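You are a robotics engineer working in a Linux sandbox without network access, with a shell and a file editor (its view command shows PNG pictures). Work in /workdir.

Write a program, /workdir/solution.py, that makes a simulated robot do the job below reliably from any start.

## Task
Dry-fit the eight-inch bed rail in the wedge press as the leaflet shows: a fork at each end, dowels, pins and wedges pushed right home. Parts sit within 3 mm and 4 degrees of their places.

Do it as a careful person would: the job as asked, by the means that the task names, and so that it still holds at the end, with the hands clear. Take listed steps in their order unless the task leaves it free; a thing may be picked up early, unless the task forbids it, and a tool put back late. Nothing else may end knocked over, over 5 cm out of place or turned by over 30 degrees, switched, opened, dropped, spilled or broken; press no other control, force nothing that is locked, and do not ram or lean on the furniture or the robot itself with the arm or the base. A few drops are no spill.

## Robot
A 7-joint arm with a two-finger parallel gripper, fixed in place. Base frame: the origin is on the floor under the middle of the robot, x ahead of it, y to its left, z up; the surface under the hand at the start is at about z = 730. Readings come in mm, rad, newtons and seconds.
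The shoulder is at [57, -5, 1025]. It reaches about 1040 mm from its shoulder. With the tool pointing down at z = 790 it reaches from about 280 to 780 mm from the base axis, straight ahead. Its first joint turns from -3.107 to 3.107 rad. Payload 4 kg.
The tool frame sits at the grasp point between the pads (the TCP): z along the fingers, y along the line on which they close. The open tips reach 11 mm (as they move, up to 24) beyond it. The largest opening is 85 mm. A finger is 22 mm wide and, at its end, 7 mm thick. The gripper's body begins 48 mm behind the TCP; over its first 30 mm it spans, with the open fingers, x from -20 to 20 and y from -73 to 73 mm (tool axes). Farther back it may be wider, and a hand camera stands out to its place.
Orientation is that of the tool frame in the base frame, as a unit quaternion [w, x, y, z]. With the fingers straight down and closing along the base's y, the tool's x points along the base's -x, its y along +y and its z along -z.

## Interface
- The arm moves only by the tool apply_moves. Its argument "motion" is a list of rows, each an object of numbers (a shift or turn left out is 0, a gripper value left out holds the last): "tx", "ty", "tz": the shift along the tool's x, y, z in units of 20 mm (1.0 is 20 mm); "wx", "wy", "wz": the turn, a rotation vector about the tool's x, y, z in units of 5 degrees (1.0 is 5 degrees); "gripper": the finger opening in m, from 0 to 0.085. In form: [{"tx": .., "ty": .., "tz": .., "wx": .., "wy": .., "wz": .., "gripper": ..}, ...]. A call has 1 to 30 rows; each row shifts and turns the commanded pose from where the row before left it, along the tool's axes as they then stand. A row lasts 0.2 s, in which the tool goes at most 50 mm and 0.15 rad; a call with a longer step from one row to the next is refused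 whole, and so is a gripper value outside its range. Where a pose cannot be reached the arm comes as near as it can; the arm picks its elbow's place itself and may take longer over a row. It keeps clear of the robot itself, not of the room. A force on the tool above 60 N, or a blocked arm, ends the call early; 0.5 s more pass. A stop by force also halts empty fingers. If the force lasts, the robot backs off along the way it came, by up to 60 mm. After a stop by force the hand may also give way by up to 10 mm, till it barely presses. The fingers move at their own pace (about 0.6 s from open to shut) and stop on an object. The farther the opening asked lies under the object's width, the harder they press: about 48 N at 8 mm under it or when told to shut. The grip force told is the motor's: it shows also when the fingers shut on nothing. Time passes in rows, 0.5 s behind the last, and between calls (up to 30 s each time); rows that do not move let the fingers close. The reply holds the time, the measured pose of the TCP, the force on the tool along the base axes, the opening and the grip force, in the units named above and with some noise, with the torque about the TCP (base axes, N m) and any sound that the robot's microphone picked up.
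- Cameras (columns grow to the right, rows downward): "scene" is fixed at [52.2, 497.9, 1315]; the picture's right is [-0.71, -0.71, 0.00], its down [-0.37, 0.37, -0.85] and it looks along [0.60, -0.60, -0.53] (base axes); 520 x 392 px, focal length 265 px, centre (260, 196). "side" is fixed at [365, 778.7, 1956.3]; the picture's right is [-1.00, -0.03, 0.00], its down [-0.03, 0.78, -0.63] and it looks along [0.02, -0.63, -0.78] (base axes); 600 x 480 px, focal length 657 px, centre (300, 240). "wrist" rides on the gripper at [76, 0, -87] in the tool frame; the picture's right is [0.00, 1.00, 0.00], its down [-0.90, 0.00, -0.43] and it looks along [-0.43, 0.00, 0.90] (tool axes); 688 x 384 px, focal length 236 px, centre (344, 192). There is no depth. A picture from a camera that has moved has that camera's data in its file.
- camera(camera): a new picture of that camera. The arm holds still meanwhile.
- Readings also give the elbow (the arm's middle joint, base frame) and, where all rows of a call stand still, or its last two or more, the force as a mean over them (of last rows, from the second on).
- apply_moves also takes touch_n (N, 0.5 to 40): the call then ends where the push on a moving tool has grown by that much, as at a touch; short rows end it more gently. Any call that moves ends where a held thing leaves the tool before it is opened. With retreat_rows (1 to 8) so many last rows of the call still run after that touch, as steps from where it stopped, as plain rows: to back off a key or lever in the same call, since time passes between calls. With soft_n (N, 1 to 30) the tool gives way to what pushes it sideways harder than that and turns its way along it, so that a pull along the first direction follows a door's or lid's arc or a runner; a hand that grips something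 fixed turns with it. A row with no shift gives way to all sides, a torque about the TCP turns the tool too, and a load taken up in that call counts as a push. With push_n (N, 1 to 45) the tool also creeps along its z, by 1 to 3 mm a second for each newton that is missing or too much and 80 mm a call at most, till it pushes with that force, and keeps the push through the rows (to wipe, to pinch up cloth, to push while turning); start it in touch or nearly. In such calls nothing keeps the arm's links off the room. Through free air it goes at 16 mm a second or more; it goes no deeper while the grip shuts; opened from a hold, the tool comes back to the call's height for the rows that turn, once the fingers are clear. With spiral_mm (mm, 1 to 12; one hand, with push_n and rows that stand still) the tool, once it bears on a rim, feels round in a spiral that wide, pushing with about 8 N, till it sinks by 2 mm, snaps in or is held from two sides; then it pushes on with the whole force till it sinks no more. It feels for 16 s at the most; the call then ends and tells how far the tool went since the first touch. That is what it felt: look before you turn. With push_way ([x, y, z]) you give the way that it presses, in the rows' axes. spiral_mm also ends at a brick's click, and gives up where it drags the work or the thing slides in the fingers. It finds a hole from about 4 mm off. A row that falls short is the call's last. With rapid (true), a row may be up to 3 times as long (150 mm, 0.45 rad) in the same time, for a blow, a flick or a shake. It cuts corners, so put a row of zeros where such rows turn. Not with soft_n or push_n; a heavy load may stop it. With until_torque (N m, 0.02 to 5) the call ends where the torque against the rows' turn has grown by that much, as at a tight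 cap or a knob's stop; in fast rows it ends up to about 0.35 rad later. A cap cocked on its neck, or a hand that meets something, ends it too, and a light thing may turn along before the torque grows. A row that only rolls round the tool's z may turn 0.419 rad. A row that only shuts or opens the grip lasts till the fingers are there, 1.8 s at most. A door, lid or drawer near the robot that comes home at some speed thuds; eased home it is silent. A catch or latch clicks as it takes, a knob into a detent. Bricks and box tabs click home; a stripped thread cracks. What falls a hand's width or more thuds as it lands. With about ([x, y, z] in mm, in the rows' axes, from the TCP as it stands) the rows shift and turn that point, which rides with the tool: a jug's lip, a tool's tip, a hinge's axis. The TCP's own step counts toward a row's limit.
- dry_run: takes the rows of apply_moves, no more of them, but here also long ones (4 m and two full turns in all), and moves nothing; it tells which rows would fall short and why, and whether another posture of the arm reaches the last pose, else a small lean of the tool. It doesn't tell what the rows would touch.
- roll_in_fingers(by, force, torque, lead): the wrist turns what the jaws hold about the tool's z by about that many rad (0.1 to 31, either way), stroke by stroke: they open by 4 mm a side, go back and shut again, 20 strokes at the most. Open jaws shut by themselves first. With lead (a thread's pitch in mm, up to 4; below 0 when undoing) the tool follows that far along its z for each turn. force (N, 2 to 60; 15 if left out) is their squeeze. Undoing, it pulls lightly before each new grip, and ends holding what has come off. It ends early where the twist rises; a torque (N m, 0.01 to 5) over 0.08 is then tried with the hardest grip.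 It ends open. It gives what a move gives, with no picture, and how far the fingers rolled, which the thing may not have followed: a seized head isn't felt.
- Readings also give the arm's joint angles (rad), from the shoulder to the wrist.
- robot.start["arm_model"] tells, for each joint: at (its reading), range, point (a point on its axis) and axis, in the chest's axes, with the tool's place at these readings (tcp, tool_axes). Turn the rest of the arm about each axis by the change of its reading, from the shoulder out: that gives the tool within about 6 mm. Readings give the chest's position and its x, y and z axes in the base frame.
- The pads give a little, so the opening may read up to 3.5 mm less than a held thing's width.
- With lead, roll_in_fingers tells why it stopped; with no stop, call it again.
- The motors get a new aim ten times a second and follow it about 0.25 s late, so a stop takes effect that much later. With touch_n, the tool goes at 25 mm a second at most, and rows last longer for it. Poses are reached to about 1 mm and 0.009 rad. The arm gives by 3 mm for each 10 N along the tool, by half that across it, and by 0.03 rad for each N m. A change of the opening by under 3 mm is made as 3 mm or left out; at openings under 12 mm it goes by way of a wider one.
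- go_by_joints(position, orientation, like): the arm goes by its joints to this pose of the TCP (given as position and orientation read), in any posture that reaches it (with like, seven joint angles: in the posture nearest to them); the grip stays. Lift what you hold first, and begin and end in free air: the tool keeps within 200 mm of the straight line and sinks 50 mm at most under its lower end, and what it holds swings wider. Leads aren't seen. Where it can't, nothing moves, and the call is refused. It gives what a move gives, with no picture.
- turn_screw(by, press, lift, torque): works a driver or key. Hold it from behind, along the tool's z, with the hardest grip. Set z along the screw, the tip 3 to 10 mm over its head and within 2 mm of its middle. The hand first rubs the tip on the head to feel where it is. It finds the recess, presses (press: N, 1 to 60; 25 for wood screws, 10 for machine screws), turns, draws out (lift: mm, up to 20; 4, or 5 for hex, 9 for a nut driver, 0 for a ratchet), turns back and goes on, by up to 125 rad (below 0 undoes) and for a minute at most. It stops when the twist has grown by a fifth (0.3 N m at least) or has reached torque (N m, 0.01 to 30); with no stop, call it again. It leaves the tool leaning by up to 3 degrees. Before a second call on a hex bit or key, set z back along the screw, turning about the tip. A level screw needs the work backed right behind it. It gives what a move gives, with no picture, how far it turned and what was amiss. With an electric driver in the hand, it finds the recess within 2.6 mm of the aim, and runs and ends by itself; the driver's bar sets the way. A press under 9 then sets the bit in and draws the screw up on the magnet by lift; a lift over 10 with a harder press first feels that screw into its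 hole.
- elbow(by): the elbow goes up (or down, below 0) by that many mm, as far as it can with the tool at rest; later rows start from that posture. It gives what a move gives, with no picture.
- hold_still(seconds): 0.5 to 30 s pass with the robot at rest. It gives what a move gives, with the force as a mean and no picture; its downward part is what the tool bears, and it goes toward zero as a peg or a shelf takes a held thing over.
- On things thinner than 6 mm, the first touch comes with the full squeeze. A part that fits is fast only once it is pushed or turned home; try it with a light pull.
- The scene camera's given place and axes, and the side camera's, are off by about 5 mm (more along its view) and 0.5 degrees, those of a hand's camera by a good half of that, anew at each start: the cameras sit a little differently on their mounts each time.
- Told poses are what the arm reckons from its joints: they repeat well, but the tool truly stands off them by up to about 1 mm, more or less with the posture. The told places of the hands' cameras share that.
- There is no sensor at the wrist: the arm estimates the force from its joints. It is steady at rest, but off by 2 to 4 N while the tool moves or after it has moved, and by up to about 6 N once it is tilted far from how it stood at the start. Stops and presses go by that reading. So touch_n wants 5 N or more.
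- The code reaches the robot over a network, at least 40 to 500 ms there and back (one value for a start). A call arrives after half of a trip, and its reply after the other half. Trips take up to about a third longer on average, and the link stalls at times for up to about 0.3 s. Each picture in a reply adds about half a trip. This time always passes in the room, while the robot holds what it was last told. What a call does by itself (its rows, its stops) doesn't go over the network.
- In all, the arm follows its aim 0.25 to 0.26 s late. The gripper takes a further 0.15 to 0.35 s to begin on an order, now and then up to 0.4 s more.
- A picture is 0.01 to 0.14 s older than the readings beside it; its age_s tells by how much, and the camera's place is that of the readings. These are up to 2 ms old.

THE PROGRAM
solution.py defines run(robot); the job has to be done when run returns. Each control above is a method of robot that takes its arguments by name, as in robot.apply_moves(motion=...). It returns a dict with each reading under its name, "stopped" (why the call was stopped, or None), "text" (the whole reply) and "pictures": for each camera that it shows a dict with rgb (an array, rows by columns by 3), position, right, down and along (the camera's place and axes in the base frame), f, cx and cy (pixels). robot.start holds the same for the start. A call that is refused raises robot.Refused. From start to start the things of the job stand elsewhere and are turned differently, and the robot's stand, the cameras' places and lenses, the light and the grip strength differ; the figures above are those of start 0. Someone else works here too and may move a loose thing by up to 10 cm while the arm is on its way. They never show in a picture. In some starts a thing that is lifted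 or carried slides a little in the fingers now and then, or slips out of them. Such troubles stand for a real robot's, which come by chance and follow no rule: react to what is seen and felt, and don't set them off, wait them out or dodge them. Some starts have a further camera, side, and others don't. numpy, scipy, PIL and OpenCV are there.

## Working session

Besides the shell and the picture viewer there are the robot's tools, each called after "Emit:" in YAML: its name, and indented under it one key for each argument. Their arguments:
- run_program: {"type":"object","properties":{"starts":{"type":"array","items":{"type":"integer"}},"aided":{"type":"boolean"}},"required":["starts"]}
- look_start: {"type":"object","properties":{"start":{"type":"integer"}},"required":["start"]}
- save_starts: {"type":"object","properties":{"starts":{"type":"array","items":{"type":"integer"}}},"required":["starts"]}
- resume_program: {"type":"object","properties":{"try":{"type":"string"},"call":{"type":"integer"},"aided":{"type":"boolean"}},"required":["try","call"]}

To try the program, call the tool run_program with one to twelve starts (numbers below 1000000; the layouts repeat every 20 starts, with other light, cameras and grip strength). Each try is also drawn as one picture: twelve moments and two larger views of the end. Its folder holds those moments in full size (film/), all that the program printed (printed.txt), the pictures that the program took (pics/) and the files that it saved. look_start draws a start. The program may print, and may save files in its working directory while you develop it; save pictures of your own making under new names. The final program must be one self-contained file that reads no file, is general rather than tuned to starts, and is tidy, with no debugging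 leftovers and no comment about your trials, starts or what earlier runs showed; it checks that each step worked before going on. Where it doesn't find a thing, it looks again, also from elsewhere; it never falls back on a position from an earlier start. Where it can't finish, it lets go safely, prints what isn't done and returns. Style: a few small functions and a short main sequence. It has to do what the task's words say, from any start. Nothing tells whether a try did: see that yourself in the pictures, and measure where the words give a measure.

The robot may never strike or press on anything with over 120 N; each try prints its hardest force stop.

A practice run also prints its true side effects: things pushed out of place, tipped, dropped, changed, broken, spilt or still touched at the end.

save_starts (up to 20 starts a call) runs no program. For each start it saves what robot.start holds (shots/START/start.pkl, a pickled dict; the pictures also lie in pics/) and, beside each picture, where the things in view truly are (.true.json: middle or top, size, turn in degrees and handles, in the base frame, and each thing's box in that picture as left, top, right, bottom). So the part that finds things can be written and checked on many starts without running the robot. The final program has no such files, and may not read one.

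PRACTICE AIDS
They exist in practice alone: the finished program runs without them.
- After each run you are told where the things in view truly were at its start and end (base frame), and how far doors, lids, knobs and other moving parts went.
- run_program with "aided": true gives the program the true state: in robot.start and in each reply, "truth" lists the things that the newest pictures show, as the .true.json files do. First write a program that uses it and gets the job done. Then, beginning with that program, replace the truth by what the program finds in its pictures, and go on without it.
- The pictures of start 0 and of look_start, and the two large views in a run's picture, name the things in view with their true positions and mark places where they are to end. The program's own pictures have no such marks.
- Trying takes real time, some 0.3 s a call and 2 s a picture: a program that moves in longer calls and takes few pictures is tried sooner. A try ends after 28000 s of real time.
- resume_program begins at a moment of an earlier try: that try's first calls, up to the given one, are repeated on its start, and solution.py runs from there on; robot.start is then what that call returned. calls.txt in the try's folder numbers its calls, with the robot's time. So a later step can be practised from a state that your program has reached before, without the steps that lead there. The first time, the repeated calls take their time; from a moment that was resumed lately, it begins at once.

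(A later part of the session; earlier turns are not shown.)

```bash
cd /workdir; cat src/a_geometry.py src/b_parts.py src/c_arm.py
```

```text
"""Dry-fit the eight-inch bed rail in the wedge press.

Every part has a small solid model. The models are found in the hand camera's
pictures by colour and fitted to their edges, on the bench and in the fingers.
Lengths are in mm, angles in degrees, and poses are 4 x 4 matrices.
"""
import collections
import copy
import functools
import itertools

import cv2
import numpy as np
from numpy.linalg import inv, norm
from scipy.spatial.transform import Rotation

BENCH_Z = 730.0
BOTH = (1, -1)
FAR = 30.0


class Trouble(Exception):
    """A step did not work."""


# ---------------------------------------------------------------- geometry

def frame(place=(0, 0, 0), turn=(0, 0, 0)):
    """The pose with this position and this rotation vector."""
    pose = np.eye(4)
    pose[:3, :3] = Rotation.from_rotvec(np.radians(turn)).as_matrix()
    pose[:3, 3] = place
    return pose


def shift(x=0, y=0, z=0):
    return frame((x, y, z))


def spin(x=0, y=0, z=0):
    return frame(turn=(x, y, z))


def unframe(pose):
    """Position and rotation vector of a pose, as six numbers."""
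    return np.r_[pose[:3, 3], np.degrees(Rotation.from_matrix(pose[:3, :3]).as_rotvec())]


def tool_pose(place, yaw, tilt=0, lean=0):
    """Fingers down with the camera on the side of yaw, then tipped toward that side by tilt."""
    return frame(place, (0, 0, yaw)) @ spin(x=180) @ spin(lean, tilt)


def apply(pose, points):
    return np.asarray(points, float) @ pose[:3, :3].T + pose[:3, 3]


def unit(vectors):
    return vectors / (norm(vectors, axis=-1, keepdims=True) + 1e-12)


def heading(vector):
    return np.degrees(np.arctan2(vector[1], vector[0]))


def wrap(angle):
    return (angle + 180) % 360 - 180


class Solid:
    """A convex body between two matching rings of corners."""

    def __init__(self, ring_a, ring_b, round_sides=False):
        a, b = np.array(ring_a, float), np.array(ring_b, float)
        n, after = len(a), np.roll(np.arange(len(a)), -1)
        self.corners = np.vstack([a, b])
        ends = [np.cross(r[n // 3] - r[0], r[2 * n // 3] - r[0]) for r in (a, b)]
        normals = unit(np.vstack([np.cross(b[after] - a, b - a[after]), ends]))
        anchors = np.vstack([a, a[0], b[0]])
        normals *= np.sign(np.sum(normals * (anchors - self.corners.mean(0)), 1))[:, None]
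        self.planes = np.c_[normals, -np.sum(normals * anchors, 1)]
        self.edges = [edge for i, j in enumerate(after) for edge in (
            (a[i], a[j], normals[i], normals[n], True),
            (b[i], b[j], normals[i], normals[n + 1], True),
            (a[i], b[i], normals[i], normals[i - 1 if i else n - 1], not round_sides))]

    def heights(self, points):
        """How far each point lies outside each face."""
        return points @ self.planes[:, :3].T + self.planes[:, 3]

    def hides(self, points, eye):
        near, far = self.heights(points) + 0.15, self.heights(eye) + 0.15
        cut = near / (near - far + 1e-12)
        enter = np.where(near > 0, np.where(far < 0, cut, 2), 0).max(1)
        return enter < np.where((near < 0) & (far > 0), cut, 1).min(1)


def slab(outline, x):
    """The solid with this outline in y and z, between two values of x."""
    return Solid(*[[(end, y, z) for y, z in outline] for end in x])


def box(x, y, z):
    return slab([(y[0], z[0]), (y[1], z[0]), (y[1], z[1]), (y[0], z[1])], x)


def circle(centre, axis, radius, n=24):
    axis = unit(np.array(axis, float))
    u = unit(np.cross(axis, (0, 1, 0) if abs(axis[1]) < 0.9 else (1, 0, 0)))
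    angles = np.arange(n) * 2 * np.pi / n
    return centre + radius * (np.outer(np.cos(angles), u) + np.outer(np.sin(angles), np.cross(axis, u)))


def rod(start, end, radius, end_radius=None):
    axis = np.subtract(end, start)
    return Solid(circle(start, axis, radius), circle(end, axis, end_radius or radius), True)


class Shape:
    """Solids and hole mouths, with points along the edges that a camera can see."""

    def __init__(self, solids, holes=(), spacing=2.5, painted=None):
        self.solids, self.painted = solids, painted or self
        self.corners = np.vstack([solid.corners for solid in solids])
        self.middle = (self.corners.min(0) + self.corners.max(0)) / 2
        self.radius = norm(self.corners - self.middle, axis=1).max()
        edges = [edge for solid in solids for edge in solid.edges]
        for centre, normal, radius in holes:
            rim = circle(centre, normal, radius)
            edges += [(p, q, normal, normal, True) for p, q in zip(rim, np.roll(rim, 1, 0))]
        rows = []
        for p, q, face_a, face_b, sharp in edges:
            n = max(1, round(norm(q - p) / spacing))
            rows += [np.r_[p + (q - p) * (i + 0.5) / n, unit(q - p), face_a, face_b, sharp, norm(q - p) / n]
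                     for i in range(n)]
        rows = np.array(rows)
        filled = sum(self.distance(rows[:, :3] + 0.3 * (a * rows[:, 6:9] + b * rows[:, 9:12])) < -0.01
                     for a, b in ((1, -1), (-1, 1), (1, 1)))
        rows = rows[filled % 2 == 0]
        self.points, self.tangents, self.faces_a, self.faces_b = np.hsplit(rows[:, :12], 4)
        self.sharp, self.lengths = rows[:, 12] > 0, rows[:, 13]
        self.skin = self.points[np.unique(np.round(self.points / 7), axis=0, return_index=True)[1]]

    def distance(self, points):
        """A lower bound of the points' distance from the shape, below 0 inside it."""
        return np.min([solid.heights(points).max(1) for solid in self.solids], 0)

    def hides(self, points, eye):
        """Which of the points lie behind the shape for this eye."""
        near = norm(np.cross(unit(points - eye), self.middle - eye), axis=1) < self.radius
        if near.any():
            near[near] = np.any([solid.hides(points[near], eye) for solid in self.solids], 0)
        return near


def finger_reach(opening):
    """How far the finger tips stand beyond the TCP."""
    return np.interp(opening, (0, 10, 20, 32, 46, 60, 72, 85), (23.8, 24, 23.8, 23.1, 21.4, 18.7, 15.6, 11))


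@functools.cache
def gripper_shape(opening):
    """The gripper's body and fingers, in the tool frame."""
    half, tip = opening / 2, finger_reach(opening)
    knuckle = np.interp(opening, (0, 46), (66, 76)), np.interp(opening, (0, 46, 85), (-62, -78, -95))
    solids = [box((-20, 20), (-42, 42), (-100, -49))]
    for s in BOTH:
        solids += [
            box((-11.3, 11.3), (s * half, s * (half + 7.5)), (tip - 38, tip)),
            slab([(s * (half + y), tip - z) for y, z in ((7, 2), (13, 8), (17, 40), (7, 40))], (-9, 9)),
            slab([(s * (half + 1), tip - 43), (s * (half + 5), tip - 38), (s * (half + 33), tip - 43),
                  (s * knuckle[0], knuckle[1]), (s * 8, -80)], (-17, 17))]
    return Shape(solids, spacing=6)


WRIST_SHAPE = Shape(
    [rod((0, 0, -92), (0, 0, -300), 40), box((-54, -25), (-18, 18), (-127, -80)),
     box((40, 86), (-48, 48), (-168, -136)),
     Solid(*[[(x, y, z) for x, z in ((60, -98), (91, -82), (103, -106), (72, -124))] for y in (-17, 17)])],
    spacing=6)

# ---------------------------------------------------------------- the parts
# Frames have z up and x along the press. The press's y points to the robot.

POST_X, POST_INNER, POST_OUTER, POST_FRONT, POST_TOP = 173.1, 158.2, 188.0, 30.2, 295.0
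BASE_TOP, BLOCK_TOP, PIN_Z, FORK_X = 18.0, 55.5, 273.6, 128.0
WIDE, NARROW, FORK_SLOT, FORK_HEIGHT, BATTEN_HEIGHT = 133.0, 70.0, 90.0, 104.0, 22.0
DOWEL_HOLES = (-120, 120, -72, 72, -24, 24)

PRESS = Shape(
    [box((-200, 200), (-55, 55), (0, BASE_TOP))]
    + [box((a * 55.4, a * 104.7), (b * 10.5, b * 39.8), (BASE_TOP, BLOCK_TOP)) for a in BOTH for b in BOTH]
    + [box((a * POST_INNER, a * POST_OUTER), (b * 10.3, b * POST_FRONT), (BASE_TOP, POST_TOP))
       for a in BOTH for b in BOTH]
    + [box((a * 151.8, a * POST_OUTER), (-10.3, 10.3), (BASE_TOP, 57)) for a in BOTH],
    [((a * POST_X, b * y, PIN_Z), (0, b * side, 0), 5.4)
     for a in BOTH for b in BOTH for y, side in ((POST_FRONT, 1), (10.3, -1))])
WIDE_BOARD = Shape([box((-150, 150), (-9.8, 9.8), (0, WIDE))], [((x, 0, WIDE), (0, 0, 1), 4.95) for x in DOWEL_HOLES])
NARROW_BOARD = Shape([box((-150, 150), (-9.7, 9.7), (0, NARROW))])
BATTEN = Shape([box((-156.8, 156.8), (-16, 16), (0, BATTEN_HEIGHT))]
               + [box((a * 156.8, a * 218), (-9.4, 9.4), (0, BATTEN_HEIGHT)) for a in BOTH])
FORK = Shape([box((-14.7, 14.7), (-23, 23), (FORK_SLOT, FORK_HEIGHT))]
             + [box((-14.7, 14.7), (b * 10.6, b * 23), (0, FORK_SLOT)) for b in BOTH], spacing=1.5)
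WEDGE = Shape([box((0, 24), (-16, 16), (0, 20)),
               Solid(*[[(-66.3, y, 0), (0, y, 0), (0, y, 12), (-66.3, y, 6)] for y in (-8.8, 8.8)])], spacing=1.5)
KNOB = Shape([rod((0, 0, 0), (22.3, 0, 0), 10.7)])
PIN = Shape(KNOB.solids + [rod((0, 0, 0), (-69, 0, 0), 4.9), rod((-69, 0, 0), (-72.5, 0, 0), 4.9, 3)],
            spacing=1.5, painted=KNOB)
DOWEL = Shape([rod((0, 0, 3), (0, 0, 41), 4.65), rod((0, 0, 3), (0, 0, 0.2), 4.65, 3.2),
               rod((0, 0, 41), (0, 0, 43.8), 4.65, 3.2)], spacing=1.5)
DOWEL_BLOCK = Shape([box((-60, 60), (-38, 38), (0, 18))])
PIN_CRADLE = Shape([box((-45, 45), (-24, 24), (0, 26))])
DOWEL_SEATS = [(x, y, 4) for x in (44, 0, -44) for y in (22, -22)]
LEAFLET = Shape([slab([(0, 1), (-152, 264), (-153, 263.4), (-1, 0.4)], (-212, 212))], spacing=6)
BENCH_AND_WALL = Shape([box((-900, 700), (-275, 235), (-40, 0)), box((-900, 700), (-400, -280), (-40, 900))], spacing=999)
RACK = Shape([box((259, 391), (y - 15, y + 15), (0, 38)) for y in (-78, 122)], spacing=6)
ROBOT_COLUMN = Shape([rod((60, 0, 600), (60, 0, 1120), 60)], spacing=25)

# A tone is log(red / green), log(green / blue) and log(green). A colour runs from a shaded to a lit tone.
TONES = np.float32([[1, 0, 0], [-1, 1, 1], [0, -1, 0]])
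MAT_TONE = (-0.25, -0.32, -2.21)
PINE = (0.58, 0.86, -2.8), (0.28, 0.52, -0.4)
BEECH = (0.40, 0.68, -2.2), (0.23, 0.42, -0.4)
CHERRY = (0.85, 0.77, -3.1), (0.38, 0.47, -0.4)
MAPLE = (0.16, 0.31, -1.2), (0.10, 0.27, 0.0)
WALNUT = (0.77, 0.50, -4.7), (0.69, 0.49, -2.6)
BLUE = (-1.0, -1.07, -3.1), (-0.65, -0.81, -1.4)
RED = (1.55, 0.33, -3.1), (1.0, 0.20, -1.4)


class Thing:
    """A part or a fixture. While it is held, grip is its pose in the tool frame."""

    def __init__(self, name, shape, colour=None, rise=0, pose=None):
        self.name, self.shape, self.colour, self.rise = name, shape, colour, rise
        self.pose, self.grip, self.hides_others = pose, None, True

    def pose_at(self, tool):
        return self.pose if self.grip is None else tool @ self.grip

    def put(self, pose):
        """Set the grip of a held thing, else the pose."""
        self.pose, self.grip = (pose, None) if self.grip is None else (self.pose, pose)

    @property
    def centre(self):
        return apply(self.pose, self.shape.middle)

    def distance(self, points):
        """A lower bound of the nearest point's distance from the thing, up to FAR."""
        local, corners = apply(inv(self.pose), points), self.shape.corners
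        near = local[np.all((local > corners.min(0) - FAR) & (local < corners.max(0) + FAR), 1)]
        return min(FAR, self.shape.distance(near).min()) if len(near) else FAR

    def pivot(self, tool):
        """The level frame that small moves of the thing are told in: at its middle, or between the pads."""
        at = self.pose @ frame(self.shape.middle) if self.grip is None else tool @ shift(z=14)
        return inv(self.pose_at(tool)) @ frame(at[:3, 3], (0, 0, heading(at[:3, 0])))

    def gap(self, other):
        if norm(self.centre - other.centre) > self.shape.radius + other.shape.radius + FAR:
            return FAR
        return min(a.distance(apply(b.pose, b.shape.skin)) for a, b in ((self, other), (other, self)))


Hold = collections.namedtuple("Hold", "penalty tool width opening")

HALF_TURN = [np.eye(4), spin(z=180)]
ROLLS = [spin(x=angle) for angle in (0, 15, -15)]
SPINS = [spin(z=angle) for angle in range(0, 360, 30)]
TILTS, STEEP, CROSSWISE = (0, 10, 20, 25, 30), (45,), (90, -90)


def holds(pinch, width, bite, tilts=TILTS, yaws=(0, 180), penalty=0):
    """Holds that close on this point of a part, with the finger tips going bite beyond it."""
    return [Hold(penalty + abs(tilt) / 2 + 14 - play, tool_pose(pinch, yaw, tilt) @ shift(z=bite - finger_reach(width)),
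                 width, width + play)
            for tilt in sorted({side * tilt for side in BOTH for tilt in tilts}) for yaw in yaws for play in (14, 7)]


class Part(Thing):
    """A loose thing, with what is known of its kind.

    back: where it is pushed home.  spare: holds that serve only to set it upright in the open.
    rise: its height where it is laid out.  falls: the turns in which it may come to lie.
    turns: moves that leave it the same.  play: how readily it swings in the fingers."""

    def __init__(self, name, shape, colour, back, holds, spare=(), rise=0, falls=(), turns=HALF_TURN, play=1):
        super().__init__(name, shape, colour, rise)
        self.holds, self.spare = [sorted(choices, key=lambda hold: hold.penalty) for choices in (holds, spare)]
        self.rests = [shift(z=-apply(turn, shape.corners)[:, 2].min()) @ turn for turn in [np.eye(4), *falls]]
        self.back, self.turns, self.play, self.long = back, turns, play, shape.radius > 100
        self.hold, self.seat = None, None


def make_parts():
    ends = [np.eye(4), frame((0, 0, 44), (0, 180, 0))]
    return [
        Part("wide board", WIDE_BOARD, CHERRY, (0, 0, WIDE), holds((0, 0, WIDE - 17), 20, 17), rise=4),
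        Part("narrow board", NARROW_BOARD, CHERRY, (0, 0, NARROW), holds((0, 0, NARROW - 17), 20, 17), rise=4),
        Part("batten", BATTEN, MAPLE, (0, 0, BATTEN_HEIGHT), holds((0, 0, 15), 32, 9),
             turns=HALF_TURN + [frame((0, 0, BATTEN_HEIGHT), turn) for turn in ((180, 0, 0), (0, 180, 0))]),
        *[Part("fork", FORK, WALNUT, (0, 0, FORK_HEIGHT), holds((0, 0, 90), 46, 13),
               holds((0, 0, 94), 30, 10, yaws=CROSSWISE) + holds((0, 0, 90), 46, 4, (35, 45, 55, 135))
               + holds((0, 0, 90), 30, 4, (35, 45, 55), CROSSWISE),
               falls=[spin(y=90), spin(x=90), spin(y=180)], play=0.25) for _ in BOTH],
        *[Part("wedge", WEDGE, RED, (25, 0, 20), holds((15, 0, 13), 32, 7),
               holds((12, 0, 16), 24, 2.5, yaws=CROSSWISE) + holds((12, 0, 16), 24, 2.5, TILTS, (72, -72, 108, -108), 6)
               + holds((12, 0, 10), 32, -1, (45, 135)) + holds((12, 0, 10), 24, -8.7, STEEP, CROSSWISE),
               falls=[spin(y=90), spin(y=-6.2) @ spin(x=90), spin(y=-6.2) @ spin(x=-90), spin(y=-12) @ spin(x=180)],
               turns=[np.eye(4)], play=0.25) for _ in BOTH],
        *[Part("pin", PIN, BLUE, (23.2, 0, 10.7), holds((14, 0, 0), 22, 10) + holds((14, 0, 0), 22, 4.5, penalty=25),
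               rise=25, falls=[spin(y=-4.8)], turns=ROLLS, play=0.25) for _ in BOTH],
        *[Part("dowel", DOWEL, BEECH, (0, 0, 44), holds((0, 0, 33), 10, 10),
               holds((0, 0, 22), 10, -7, STEEP) + holds((0, 0, 24), 10, -4.2, (55,)) + holds((0, 0, 26), 10, -1.9, (65,)),
               rise=4, falls=[spin(y=90)], turns=[end @ turn for end in ends for turn in SPINS], play=0.01)
          for _ in DOWEL_HOLES]]

# ---------------------------------------------------------------- the arm

SHOULDER, UPPER_ARM, FOREARM, WRIST = np.array([60.0, 0.0, 1025.0]), 420.8, 314.4, 309.5


def bearing(place):
    return heading(place - SHOULDER)


def tool_angles(tool):
    """The yaw, tilt and lean of a tool pose, with the yaw unwrapped as the last joint turns."""
    x, y, z, w = Rotation.from_matrix((tool @ spin(x=180))[:3, :3]).as_quat()
    yaw = np.degrees(2 * np.arctan2(z, w))
    lean, tilt, _ = unframe(spin(x=180) @ spin(z=-yaw) @ tool)[3:]
    return np.array([bearing(tool[:3, 3]) + wrap(yaw - bearing(tool[:3, 3])), tilt, lean])


def forearm(tool):
    """Elbow and wrist for this tool pose, or None if the joints don't reach it with ease."""
    to_wrist = tool[:3, 3] - WRIST * tool[:3, 2] - SHOULDER
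    span = norm(to_wrist)
    if not 256 < span < 726 or norm(to_wrist[:2]) < 150:
        return None
    across = unit(np.cross((0, 0, 1), to_wrist))
    along = (span ** 2 + UPPER_ARM ** 2 - FOREARM ** 2) / (2 * span)
    elbow = unit(to_wrist) * along + np.cross(unit(to_wrist), across) * np.sqrt(UPPER_ARM ** 2 - along ** 2)
    lower = unit(to_wrist - elbow)
    hinge = np.cross(lower, tool[:3, 2])
    roll = np.degrees(np.arctan2(hinge @ tool[:3, 0], -hinge @ tool[:3, 1]))
    if hinge @ across < 0.12 or lower @ tool[:3, 2] < -0.39 or abs(roll) > 165:
        return None
    return SHOULDER + elbow, SHOULDER + to_wrist


def between(start, end, step, turn):
    """Tool poses after start up to end, at most step mm and turn degrees apart."""
    a, b = [np.r_[pose[:3, 3], tool_angles(pose)] for pose in (start, end)]
    n = int(np.ceil(max(norm((b - a)[:3]) / step, norm((b - a)[3:]) / turn, 1e-3)))
    return [tool_pose(v[:3], *v[3:]) for v in np.linspace(a, b, n + 1)[1:]]


class Arm:
    """Moves the tool through poses, and keeps track of the pose that it was last told."""

    def __init__(self, robot):
        self.robot = robot
        self.reading, self.offset = robot.start, np.eye(4)
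        self.aim = self.tool

    @property
    def tool(self):
        pose = frame(self.reading["position"])
        pose[:3, :3] = Rotation.from_quat(np.roll(self.reading["orientation"], -1)).as_matrix()
        return self.offset @ pose

    @property
    def opening(self):
        return self.reading["opening"]

    @property
    def force(self):
        return np.array(self.reading["wrist_force"])

    def register(self, offset):
        """Take this as the way from the told poses to the true ones."""
        self.aim, self.offset = offset @ inv(self.offset) @ self.aim, offset

    def follow(self, poses, **options):
        """Go through the poses, one a row. Tells whether the arm came through without a stop."""
        for first in range(0, len(poses), 30):
            rows, passed = [], [self.aim]
            for pose in poses[first:first + 30]:
                row = np.round(unframe(inv(self.aim) @ pose) / (20, 20, 20, 5, 5, 5), 2)
                rows.append(dict(zip(("tx", "ty", "tz", "wx", "wy", "wz"), row.tolist())))
                passed += [self.aim @ frame(row[:3] * 20 * k, row[3:] * 5 * k) for k in np.linspace(0, 1, 41)[1:]]
                self.aim = passed[-1]
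            self.reading = self.robot.apply_moves(motion=rows, **options)
            if self.reading["stopped"] or "out of reach" in self.reading["text"]:
                place = self.tool[:3, 3]
                self.aim = min(passed, key=lambda pose: norm(pose[:3, 3] - place))
                if norm(self.aim[:3, 3] - place) > 3:
                    self.aim = self.tool
                return False
        return True

    def move(self, *goals, step=30, turn=6.5, **options):
        """Go to the goals on straight lines."""
        legs = zip((self.aim,) + goals, goals)
        return self.follow([pose for a, b in legs for pose in between(a, b, step, turn)], **options)

    def settle(self):
        """In free air the tool stands at its aim, but for the arm's scatter."""
        miss = unframe(inv(self.aim) @ self.tool)
        self.aim = self.aim @ frame(*[v * (0.35 if norm(v) < usual else 1) for v, usual in ((miss[:3], 1.2), (miss[3:], 0.6))])

    def glide(self, *goals, **options):
        """Go through free air."""
        if not self.move(*goals, **options):
            raise Trouble(f"the arm was stopped on its way: {self.reading['stopped']}")
        self.settle()

    def shove(self, home, way, enough, limit):
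        """Push toward home in small steps, and steer against the arm's sideways give. Gives the distance left.

        The push ends at the limit's force, or where less than enough is left and it meets a firm stop."""
        rest, left = self.force, (home - self.tool)[:3, 3] @ way
        for _ in range(30):
            aim = frame((3 - left) * way) @ home @ inv(self.tool) @ self.aim
            moved, before = self.move(aim, step=5), left
            force, left = (rest - self.force) @ way, (home - self.tool)[:3, 3] @ way
            print(f"  press {left:.1f}/{force:.0f}", moved, unframe(inv(home) @ self.tool), home[:3, :3].T @ (self.force - rest)) #D
            if not moved or force > limit or left < -4 or (left < enough and before - left < 1 and force > limit / 3):
                break
        return left

    def lift_elbow(self):
        """The ways are planned for an elbow that stands over the line from shoulder to wrist."""
        joints = forearm(self.aim)
        if joints and norm(self.reading["elbow"] - joints[0]) > 50:
            print("  ELBOW", self.robot.n, norm(self.reading["elbow"] - joints[0]), self.reading["joint angles"]) #D
            self.reading = self.robot.elbow(by=300)
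            print("   ->", norm(self.reading["elbow"] - joints[0]), self.reading["joint angles"]) #D

    def set_fingers(self, opening):
        self.reading = self.robot.apply_moves(motion=[{"gripper": float(np.clip(opening, 0, 85)) / 1000}])
```

```bash
cd /workdir; cat src/d_vision.py
```

```text
# ---------------------------------------------------------------- seeing

def camera_pose(picture):
    pose = frame(picture["position"])
    pose[:3, :3] = Rotation.from_matrix(np.c_[picture["right"], picture["down"], picture["along"]]).as_matrix()
    return pose


class View:
    """A picture of the hand camera, with the pose of the tool that it was taken from."""

    def __init__(self, picture, tool, opening):
        self.tool, self.focal = tool, picture["f"]
        self.centre = np.array([picture["cx"], picture["cy"]]) - 0.5
        self.light = cv2.GaussianBlur((picture["rgb"] / np.float32(255)) ** 2.2, (0, 0), 0.6)
        self.tones = np.log(self.light + 0.002) @ TONES
        self.size = np.array(self.light.shape[1::-1])
        self.hand = Thing("hand", gripper_shape(round(opening)), pose=tool)

    def pixels(self, points):
        """Where points that are given in the camera's frame lie in the picture."""
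        return points[..., :2] / np.maximum(points[..., 2:], 1) * self.focal + self.centre

    def shows(self, points):
        pixels = self.pixels(points)
        return (points[:, 2] > 20) & np.all((pixels > 3) & (pixels < self.size - 4), 1)

    def sample(self, image, pixels, kind=cv2.INTER_LINEAR):
        return cv2.remap(image, pixels.astype(np.float32), None, kind, borderMode=cv2.BORDER_REPLICATE)

    def edges_near(self, pixels, normals, reach):
        """Offset and sharpness of the likeliest edge on the normal through each pixel."""
        steps = np.arange(-reach - 1, reach + 1.01, 0.5)
        lines = pixels[:, None] + steps[:, None] * normals[:, None]
        light = sum(self.sample(self.light, lines + k * normals[:, None, ::-1] * (1, -1), cv2.INTER_CUBIC)
                    for k in (-1, 0, 1)) / 3
        slope, contrast = [norm(v[:, 2:] - v[:, :-2], axis=2) for v in (light, 255 * np.abs(light) ** (1 / 2.2))]
        peaks = (slope[:, 1:-1] >= slope[:, :-2]) & (slope[:, 1:-1] > slope[:, 2:])
        merit = peaks * np.minimum(contrast[:, 1:-1], 30) * np.exp(-(steps[2:-2] / reach) ** 2)
        rows, best = np.arange(len(pixels)), merit.argmax(1)
        a, b, c = (slope[rows, best + k] for k in range(3))
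        offsets = steps[best + 2] + np.clip(0.25 * (a - c) / (a - 2 * b + c - 1e-9), -0.5, 0.5)
        return offsets, np.clip((contrast[rows, best + 1] - 4) / 14, 0, 1) * (merit.max(1) > 0)


class Sight:
    """Finds the things in views. It knows them all, as they hide each other."""

    def __init__(self, things, mount):
        self.things, self.told_mount, self.mount = things, mount, mount
        self.cast, self.clarity = np.zeros(3, np.float32), 1.0

    def in_camera(self, thing, view):
        return inv(view.tool @ self.mount) @ thing.pose_at(view.tool)

    def unhidden(self, points, view):
        """Which of these points in the camera's frame can be seen."""
        clear = view.shows(points)
        for thing in [view.hand] + [t for t in self.things if t.pose is not None]:
            back = inv(self.in_camera(thing, view))
            if clear.any():
                clear[clear] = ~thing.shape.hides(apply(back, points[clear]), back[:3, 3])
        return clear

    def visible_edges(self, thing, view):
        shape, pose = thing.shape, self.in_camera(thing, view)
        rays = unit(inv(pose)[:3, 3] - shape.points)
        a, b = np.sum(rays * shape.faces_a, 1), np.sum(rays * shape.faces_b, 1)
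        facing = np.flatnonzero(np.where(shape.sharp, np.maximum(a, b) > np.where(a == b, 0.25, 0.02), a * b < 0))
        return facing[self.unhidden(apply(pose, shape.points[facing]), view)]

    def measure(self, thing, seen, reach, pivot):
        """For edge points: how they move with the thing and the mount, their offset, sharpness and length."""
        shape, rows = thing.shape, [np.zeros((0, 15))]
        for view, chosen in seen:
            if len(chosen):
                pose = self.in_camera(thing, view)
                points = apply(pose, shape.points[chosen])
                pixels = view.pixels(points)
                along = (view.pixels(points + 0.1 * shape.tangents[chosen] @ pose[:3, :3].T) - pixels) * 10
                normals = unit(along)[:, ::-1] * (-1, 1)
                pull = np.c_[normals, -np.sum(normals * points[:, :2], 1) / points[:, 2]] * view.focal / points[:, 2:]
                own, arms = pull @ (pose @ pivot)[:3, :3], apply(inv(pivot), shape.points[chosen])
                rows.append(np.c_[own, np.radians(np.cross(arms, own)), -pull, np.radians(np.cross(pull, points)),
                                  *view.edges_near(pixels, normals, reach), norm(along, axis=1) * shape.lengths[chosen]])
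        return np.vstack(rows)[:, :12], *np.vstack(rows)[:, 12:].T

    def refine(self, thing, views, slack, reaches=(6, 4, 2.5, 1.5, 1.5), mount_slack=(1e-4, 1e-4)):
        """Fit the thing's pose to the edges. The slack tells how far it may be off, along and about level axes."""
        start, mount, step = thing.pose if thing.grip is None else thing.grip, self.mount, np.zeros(12)
        pivot, stiffness = thing.pivot(views[0].tool), np.diag(np.r_[slack, np.repeat(mount_slack, 3)] ** -2.0)
        for turn, reach in enumerate(reaches):
            if turn % 3 == 0:
                seen = [(view, self.visible_edges(thing, view)) for view in views]
            moves, offsets, sharpness, lengths = self.measure(thing, seen, reach, pivot)
            change = np.zeros(12)
            for scale in (2, 1, 0.5, 0.3):
                misses = (offsets - moves @ change) / (reach * scale)
                weighted = moves.T * sharpness * lengths / (1 + misses ** 2) ** 2 / (1.2 + lengths.sum() / 400)
                change = np.linalg.solve(weighted @ moves + stiffness, weighted @ offsets - stiffness @ step)
            step += change
            thing.put(start @ pivot @ frame(step[:3], step[3:6]) @ inv(pivot))
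            self.mount = mount @ frame(step[6:9], step[9:])

    def merit(self, thing, views, axis=None):
        """The share of the thing's edges that is found, or of those that tell its place along an axis."""
        seen = [(view, self.visible_edges(thing, view)) for view in views]
        moves, offsets, sharpness, lengths = self.measure(thing, seen, 1.5, thing.pivot(views[0].tool))
        if axis is not None:
            lengths = lengths * np.abs(moves[:, axis]) / np.abs(moves[:, axis]).max(initial=1e-6)
        found = np.minimum(2 * sharpness, 1) * (np.abs(offsets) < 0.8)
        return found @ lengths / (lengths.sum() + (20 if axis is None else 4)) / self.clarity

    def refit_held(self, part, view):
        """Fit a part in the fingers. It is taken to have slid down or swung only where that fits much better."""
        before, pivot = part.grip, part.pivot(view.tool)
        self.refine(part, [view], (0.2 * part.play, 0.3, 0.2, 0.01, 0.05, 0.1), (2.5, 1.5, 1.5))
        fits = [(self.merit(part, [view], 2) + 0.17, part.grip)]
        for drop, swing in itertools.product(range(0, 22, 5), (0, 6 * part.play, -6 * part.play)):
            part.grip = before @ pivot @ spin(y=swing) @ shift(z=-drop) @ inv(pivot)
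            self.refine(part, [view], (0.3 * part.play, 0.4, 3, 0.01, 0.05 + 3 * part.play, 0.1), (8, 6, 4, 2.5, 1.5, 1.5))
            move = np.abs(unframe(inv(before @ pivot) @ part.grip @ pivot))
            fits.append((self.merit(part, [view], 2) - (min(move[2], 8) + min(move[4], 5) / max(part.play, 0.25)) / 100, part.grip))
        part.grip = max(fits, key=lambda fit: fit[0])[1]

    def balance(self, views):
        """Learn the colour cast and the brightness from the mat, the bluest wide area at the bench's height."""
        points, tones = np.mgrid[0:700:15, -700:400:15, BENCH_Z:BENCH_Z + 1].reshape(3, -1).T, []
        for view in views:
            seen = apply(inv(view.tool @ self.mount), points)
            columns, rows = view.pixels(seen[self.unhidden(seen, view)]).astype(int).T
            tones.append(view.tones[rows, columns])
        tones = np.vstack(tones)
        warmth = tones[:, 0] + tones[:, 1]
        self.cast = np.median(tones[warmth < np.percentile(warmth, 8) + 0.25], 0) - np.float32(MAT_TONE)

    def likeness(self, view, colour):
        """How well each pixel matches the colour, which bleaches where it is too bright for the camera."""
        logs = np.minimum((np.linspace(*colour, 16) + self.cast) @ inv(TONES), 0)
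        level = view.tones @ inv(TONES).sum(1)
        expected = np.dstack([np.interp(level, logs.sum(1), tone) for tone in (logs @ TONES).T])
        spread = 0.1 + 0.06 * abs(colour[0][0]), 0.1 + 0.04 * abs(colour[0][1]), 0.35
        return np.float32(1 / (1 + (np.sum(((view.tones - expected) / spread) ** 2, 2) / 5) ** 3))

    def open_pixels(self, view, sought):
        """The pixels that show neither the hand nor a known thing that may hide the one sought."""
        mask = np.ones(view.light.shape[:2], np.float32)
        for thing in [view.hand] + [t for t in self.things if t.pose is not None and t is not sought]:
            for solid in thing.shape.solids if thing.hides_others else ():
                corners = apply(self.in_camera(thing, view), solid.corners)
                if corners[:, 2].min() > 2:
                    cv2.fillConvexPoly(mask, cv2.convexHull(view.pixels(corners).astype(np.int32)), 0)
        return mask

    def colour_slices(self, thing, views, planes, cells):
        """On each plane: how well the views agree that the thing's colour is there."""
        totals = np.zeros((len(planes), cells[1], cells[0], 2), np.float32)
        for view in views:
            mask = self.open_pixels(view, thing)
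            layers = np.dstack([mask * (1 - self.likeness(view, thing.colour)), mask])
            for total, plane in zip(totals, planes):
                rays = (inv(view.tool @ self.mount) @ plane)[:3, [0, 1, 3]]
                warp = np.vstack([rays[:2] * view.focal + np.outer(view.centre, rays[2]), rays[2]])
                ahead = rays[2, 0] * np.arange(cells[0]) + rays[2, 1] * np.arange(cells[1])[:, None] + rays[2, 2] > 20
                total += ahead[..., None] * cv2.warpPerspective(
                    layers, warp, cells, flags=cv2.INTER_LINEAR | cv2.WARP_INVERSE_MAP)
        return np.clip((totals[..., 1] - 1.5 * totals[..., 0] + 0.1) / (totals[..., 1] + 0.3), 0, 1)

    def guesses(self, thing, views, ground, span, rest):
        """Poses on the ground, at most span from its origin, where the colour has the thing's outline."""
        body = thing.shape.painted
        corners = apply(rest, body.corners)
        radius, low, high = norm(corners[:, :2], axis=1).max(), corners[:, 2].min(), corners[:, 2].max()
        cell, heights = np.clip(radius / 14, 1.5, 4), low + (high - low) * np.array([0.05, 0.5, 0.93])
        half, n = np.ceil(np.divide(span, cell)).astype(int), int(radius / cell) + 5
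        planes = [ground @ shift(*-half * cell, z) @ np.diag([cell, cell, 1, 1]) for z in heights]
        slices = self.colour_slices(thing, views, planes, tuple(2 * half + 1))
        grid = np.mgrid[-n:n + 1, -n:n + 1][::-1].reshape(2, -1).T * cell
        gaps = [body.distance(apply(inv(rest), np.c_[grid, np.full(len(grid), z)])).reshape(2 * n + 1, -1)
                for z in heights]
        masks = [(gap < 0, (gap > cell) & (gap < 4 * cell)) for gap in gaps]
        kernels = [np.float32(inside / inside.sum() - ring / ring.sum()) for inside, ring in masks]
        found = []
        for yaw in np.linspace(0, 360, int(3.2 * radius / cell), endpoint=False):
            turn = cv2.getRotationMatrix2D((n, n), -yaw, 1)
            score = np.mean([cv2.filter2D(layer, -1, cv2.warpAffine(kernel, turn, kernel.shape))
                             for layer, kernel in zip(slices, kernels)], 0)
            peaks = np.argwhere((score >= cv2.dilate(score, np.ones((9, 9)))) & (score > max(0.12, 0.6 * score.max())))
            found += [(score[row, column], ground @ frame((*((column, row) - half) * cell, 0), (0, 0, yaw)) @ rest)
                      for row, column in peaks[np.argsort(-score[tuple(peaks.T)])[:4]]]
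        return found

    def best_of(self, thing, views, poses, weights=None):
        """Fit the thing from each of these poses and keep the best fit. Gives its merit."""
        results = [(0, None)]
        for thing.pose, weight in zip(poses, weights or np.ones(len(poses))):
            self.refine(thing, views, (10, 10, 2, 0.03, 0.03, 10), (8, 6, 5, 4, 3, 2.5, 1.5, 1.5))
            results.append((weight * self.merit(thing, views), thing.pose))
        merit, thing.pose = max(results, key=lambda result: result[0])
        return merit

    def search(self, thing, views, ground, span, rests=None, tries=6):
        """Set the thing to its likeliest pose on the ground. Gives the merit of that pose."""
        guesses = [guess for rest in rests or [shift(z=thing.rise)] for guess in self.guesses(thing, views, ground, span, rest)]
        poses, weights, tried = [], [], []
        for score, pose in sorted(guesses, key=lambda guess: -guess[0]):
            corners = apply(pose, thing.shape.corners)
            if len(poses) < tries and all(
                    norm(corners[:, None] - other, axis=2).min(1).max() > 6 + thing.shape.radius / 8 for other in tried):
                poses, weights, tried = poses + [pose], weights + [score ** 0.25], tried + [corners]
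        return self.best_of(thing, views, poses, weights)
```

```bash
cd /workdir; cat src/e_plan.py
```

```text
# ---------------------------------------------------------------- planning

MARGINS = (20, 12, 6, 3)


def polar(tool):
    return np.r_[bearing(tool[:3, 3]), norm((tool[:3, 3] - SHOULDER)[:2]), tool[2, 3], tool_angles(tool)]


def from_polar(angle, radius, z, yaw, tilt=0, lean=0):
    return tool_pose(apply(frame((*SHOULDER[:2], z), (0, 0, angle)), (radius, 0, 0)), yaw, tilt, lean)


def raised(tool, z, upright=False):
    """The reachable pose at this height that is nearest to being straight over the tool."""
    angle, radius, _, yaw, tilt, lean = polar(tool)
    for r in np.linspace(radius, 430, int(abs(radius - 430) / 15) + 2):
        pose = from_polar(angle, r, z, yaw, *(() if upright else (tilt, lean)))
        if forearm(pose) is not None and forearm(shift(z=8) @ pose) is not None:
            break
    return pose


def arc(start, end):
    """Poses on a way round the robot, without the start."""
    a, b = polar(start), polar(end)
    return [from_polar(*v) for v in np.linspace(a, b, int(abs(b[0] - a[0]) / 15) + 2)[1:]]


class Space:
    """The room between obstacles, for the hand at some opening and what it holds."""

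    def __init__(self, obstacles, opening, held=None):
        self.obstacles, self.hand, self.held = obstacles, gripper_shape(round(opening)), held

    def gap(self, tool):
        """The least distance of the obstacles from the hand, the forearm and the held thing."""
        joints = forearm(tool)
        if joints is None:
            return -FAR
        bodies = [Thing("hand", self.hand, pose=tool), Thing("wrist", WRIST_SHAPE, pose=tool)]
        if self.held is not None:
            bodies.append(Thing(self.held.name, self.held.shape, pose=self.held.pose_at(tool)))
        link = np.linspace(*joints, 12)
        return min([body.gap(thing) for thing in self.obstacles for body in bodies]
                   + [thing.shape.distance(apply(inv(thing.pose), link)).min() - 50
                      for thing in self.obstacles if thing.shape in (PRESS, LEAFLET)])

    def clear(self, poses, margin):
        steps = [p for a, b in zip(poses, poses[1:]) for p in between(a, b, 14, 4)]
        return all(self.gap(pose) > margin for k in (7, 3, 5, 1, 6, 2, 4, 0) for pose in steps[k::8])

    def climb(self, tool, z, margin, upright=False):
        """A way from the tool up to this height, straight or after a step aside, or None."""
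        least = min(margin, self.gap(tool) - 1)
        steps = [(0, 0)] + list(itertools.product((25, 60), (180, 135, -135, 90, -90, 45, -45, 0)))
        for distance, angle in steps:
            aside = frame(apply(spin(z=bearing(tool[:3, 3]) + angle), (distance, 0, 0))) @ tool
            way = [tool, aside, raised(aside, z, upright)]
            if self.gap(way[-1]) > margin and self.clear(way, least):
                return way
        return None

    def route(self, start, goal, floor):
        """Poses that lead to the goal and cross over as low as may be, but not under the floor."""
        heights = np.arange(max(start[2, 3], goal[2, 3], floor), BENCH_Z + 500, 35)
        for margin, z, upright in itertools.product(MARGINS, heights, (False, True)):
            up = self.climb(start, z, margin, upright)
            down = up and self.climb(goal, z, margin, upright)
            if down and self.clear(up[-1:] + arc(up[-1], down[-1]), margin):
                return up + up[-1:] + arc(up[-1], down[-1]) + down[::-1]
        raise Trouble("there is no clear way for the arm")

    def cost(self, poses):
        """How awkward these poses are: tight, or with the last joint turned far."""
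        gap = min(map(self.gap, poses)) if all(map(forearm, poses)) else -FAR
        twist = abs(tool_angles(poses[0])[0] - bearing(poses[0][:3, 3]))
        return 3 * (8 - min(gap, 8)) + twist / 100 if gap > 1 else np.inf


Plan = collections.namedtuple("Plan", "cost part pose hold")


def best_hold(part, choices, seat, obstacles):
    """The plan that best suits where the part lies and its seat, or None.

    The plan's pose is the part's, turned so that the hold sets it into the seat as it is."""
    best = Plan(np.inf, part, None, None)
    for hold in choices:
        if hold.penalty >= best.cost:
            break
        at_pick, at_seat = Space(obstacles, hold.opening), Space(obstacles, hold.width + 8)
        picks = [at_pick.cost([tool, tool @ shift(z=-22), tool @ shift(z=-45), shift(z=45) @ tool])
                 for tool in (part.pose @ turn @ hold.tool for turn in part.turns)]
        if hold.penalty + min(picks) < best.cost:
            places = [at_seat.cost([pose @ turn @ hold.tool for pose in seat.path()]) for turn in seat.turns]
            cost, turn = hold.penalty + min(picks) + min(places), seat.turns[np.argmin(places)]
            if cost < best.cost:
                best = Plan(cost, part, part.pose @ part.turns[np.argmin(picks)] @ inv(turn),
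                            hold._replace(tool=turn @ hold.tool))
    return best if best.hold else None
```

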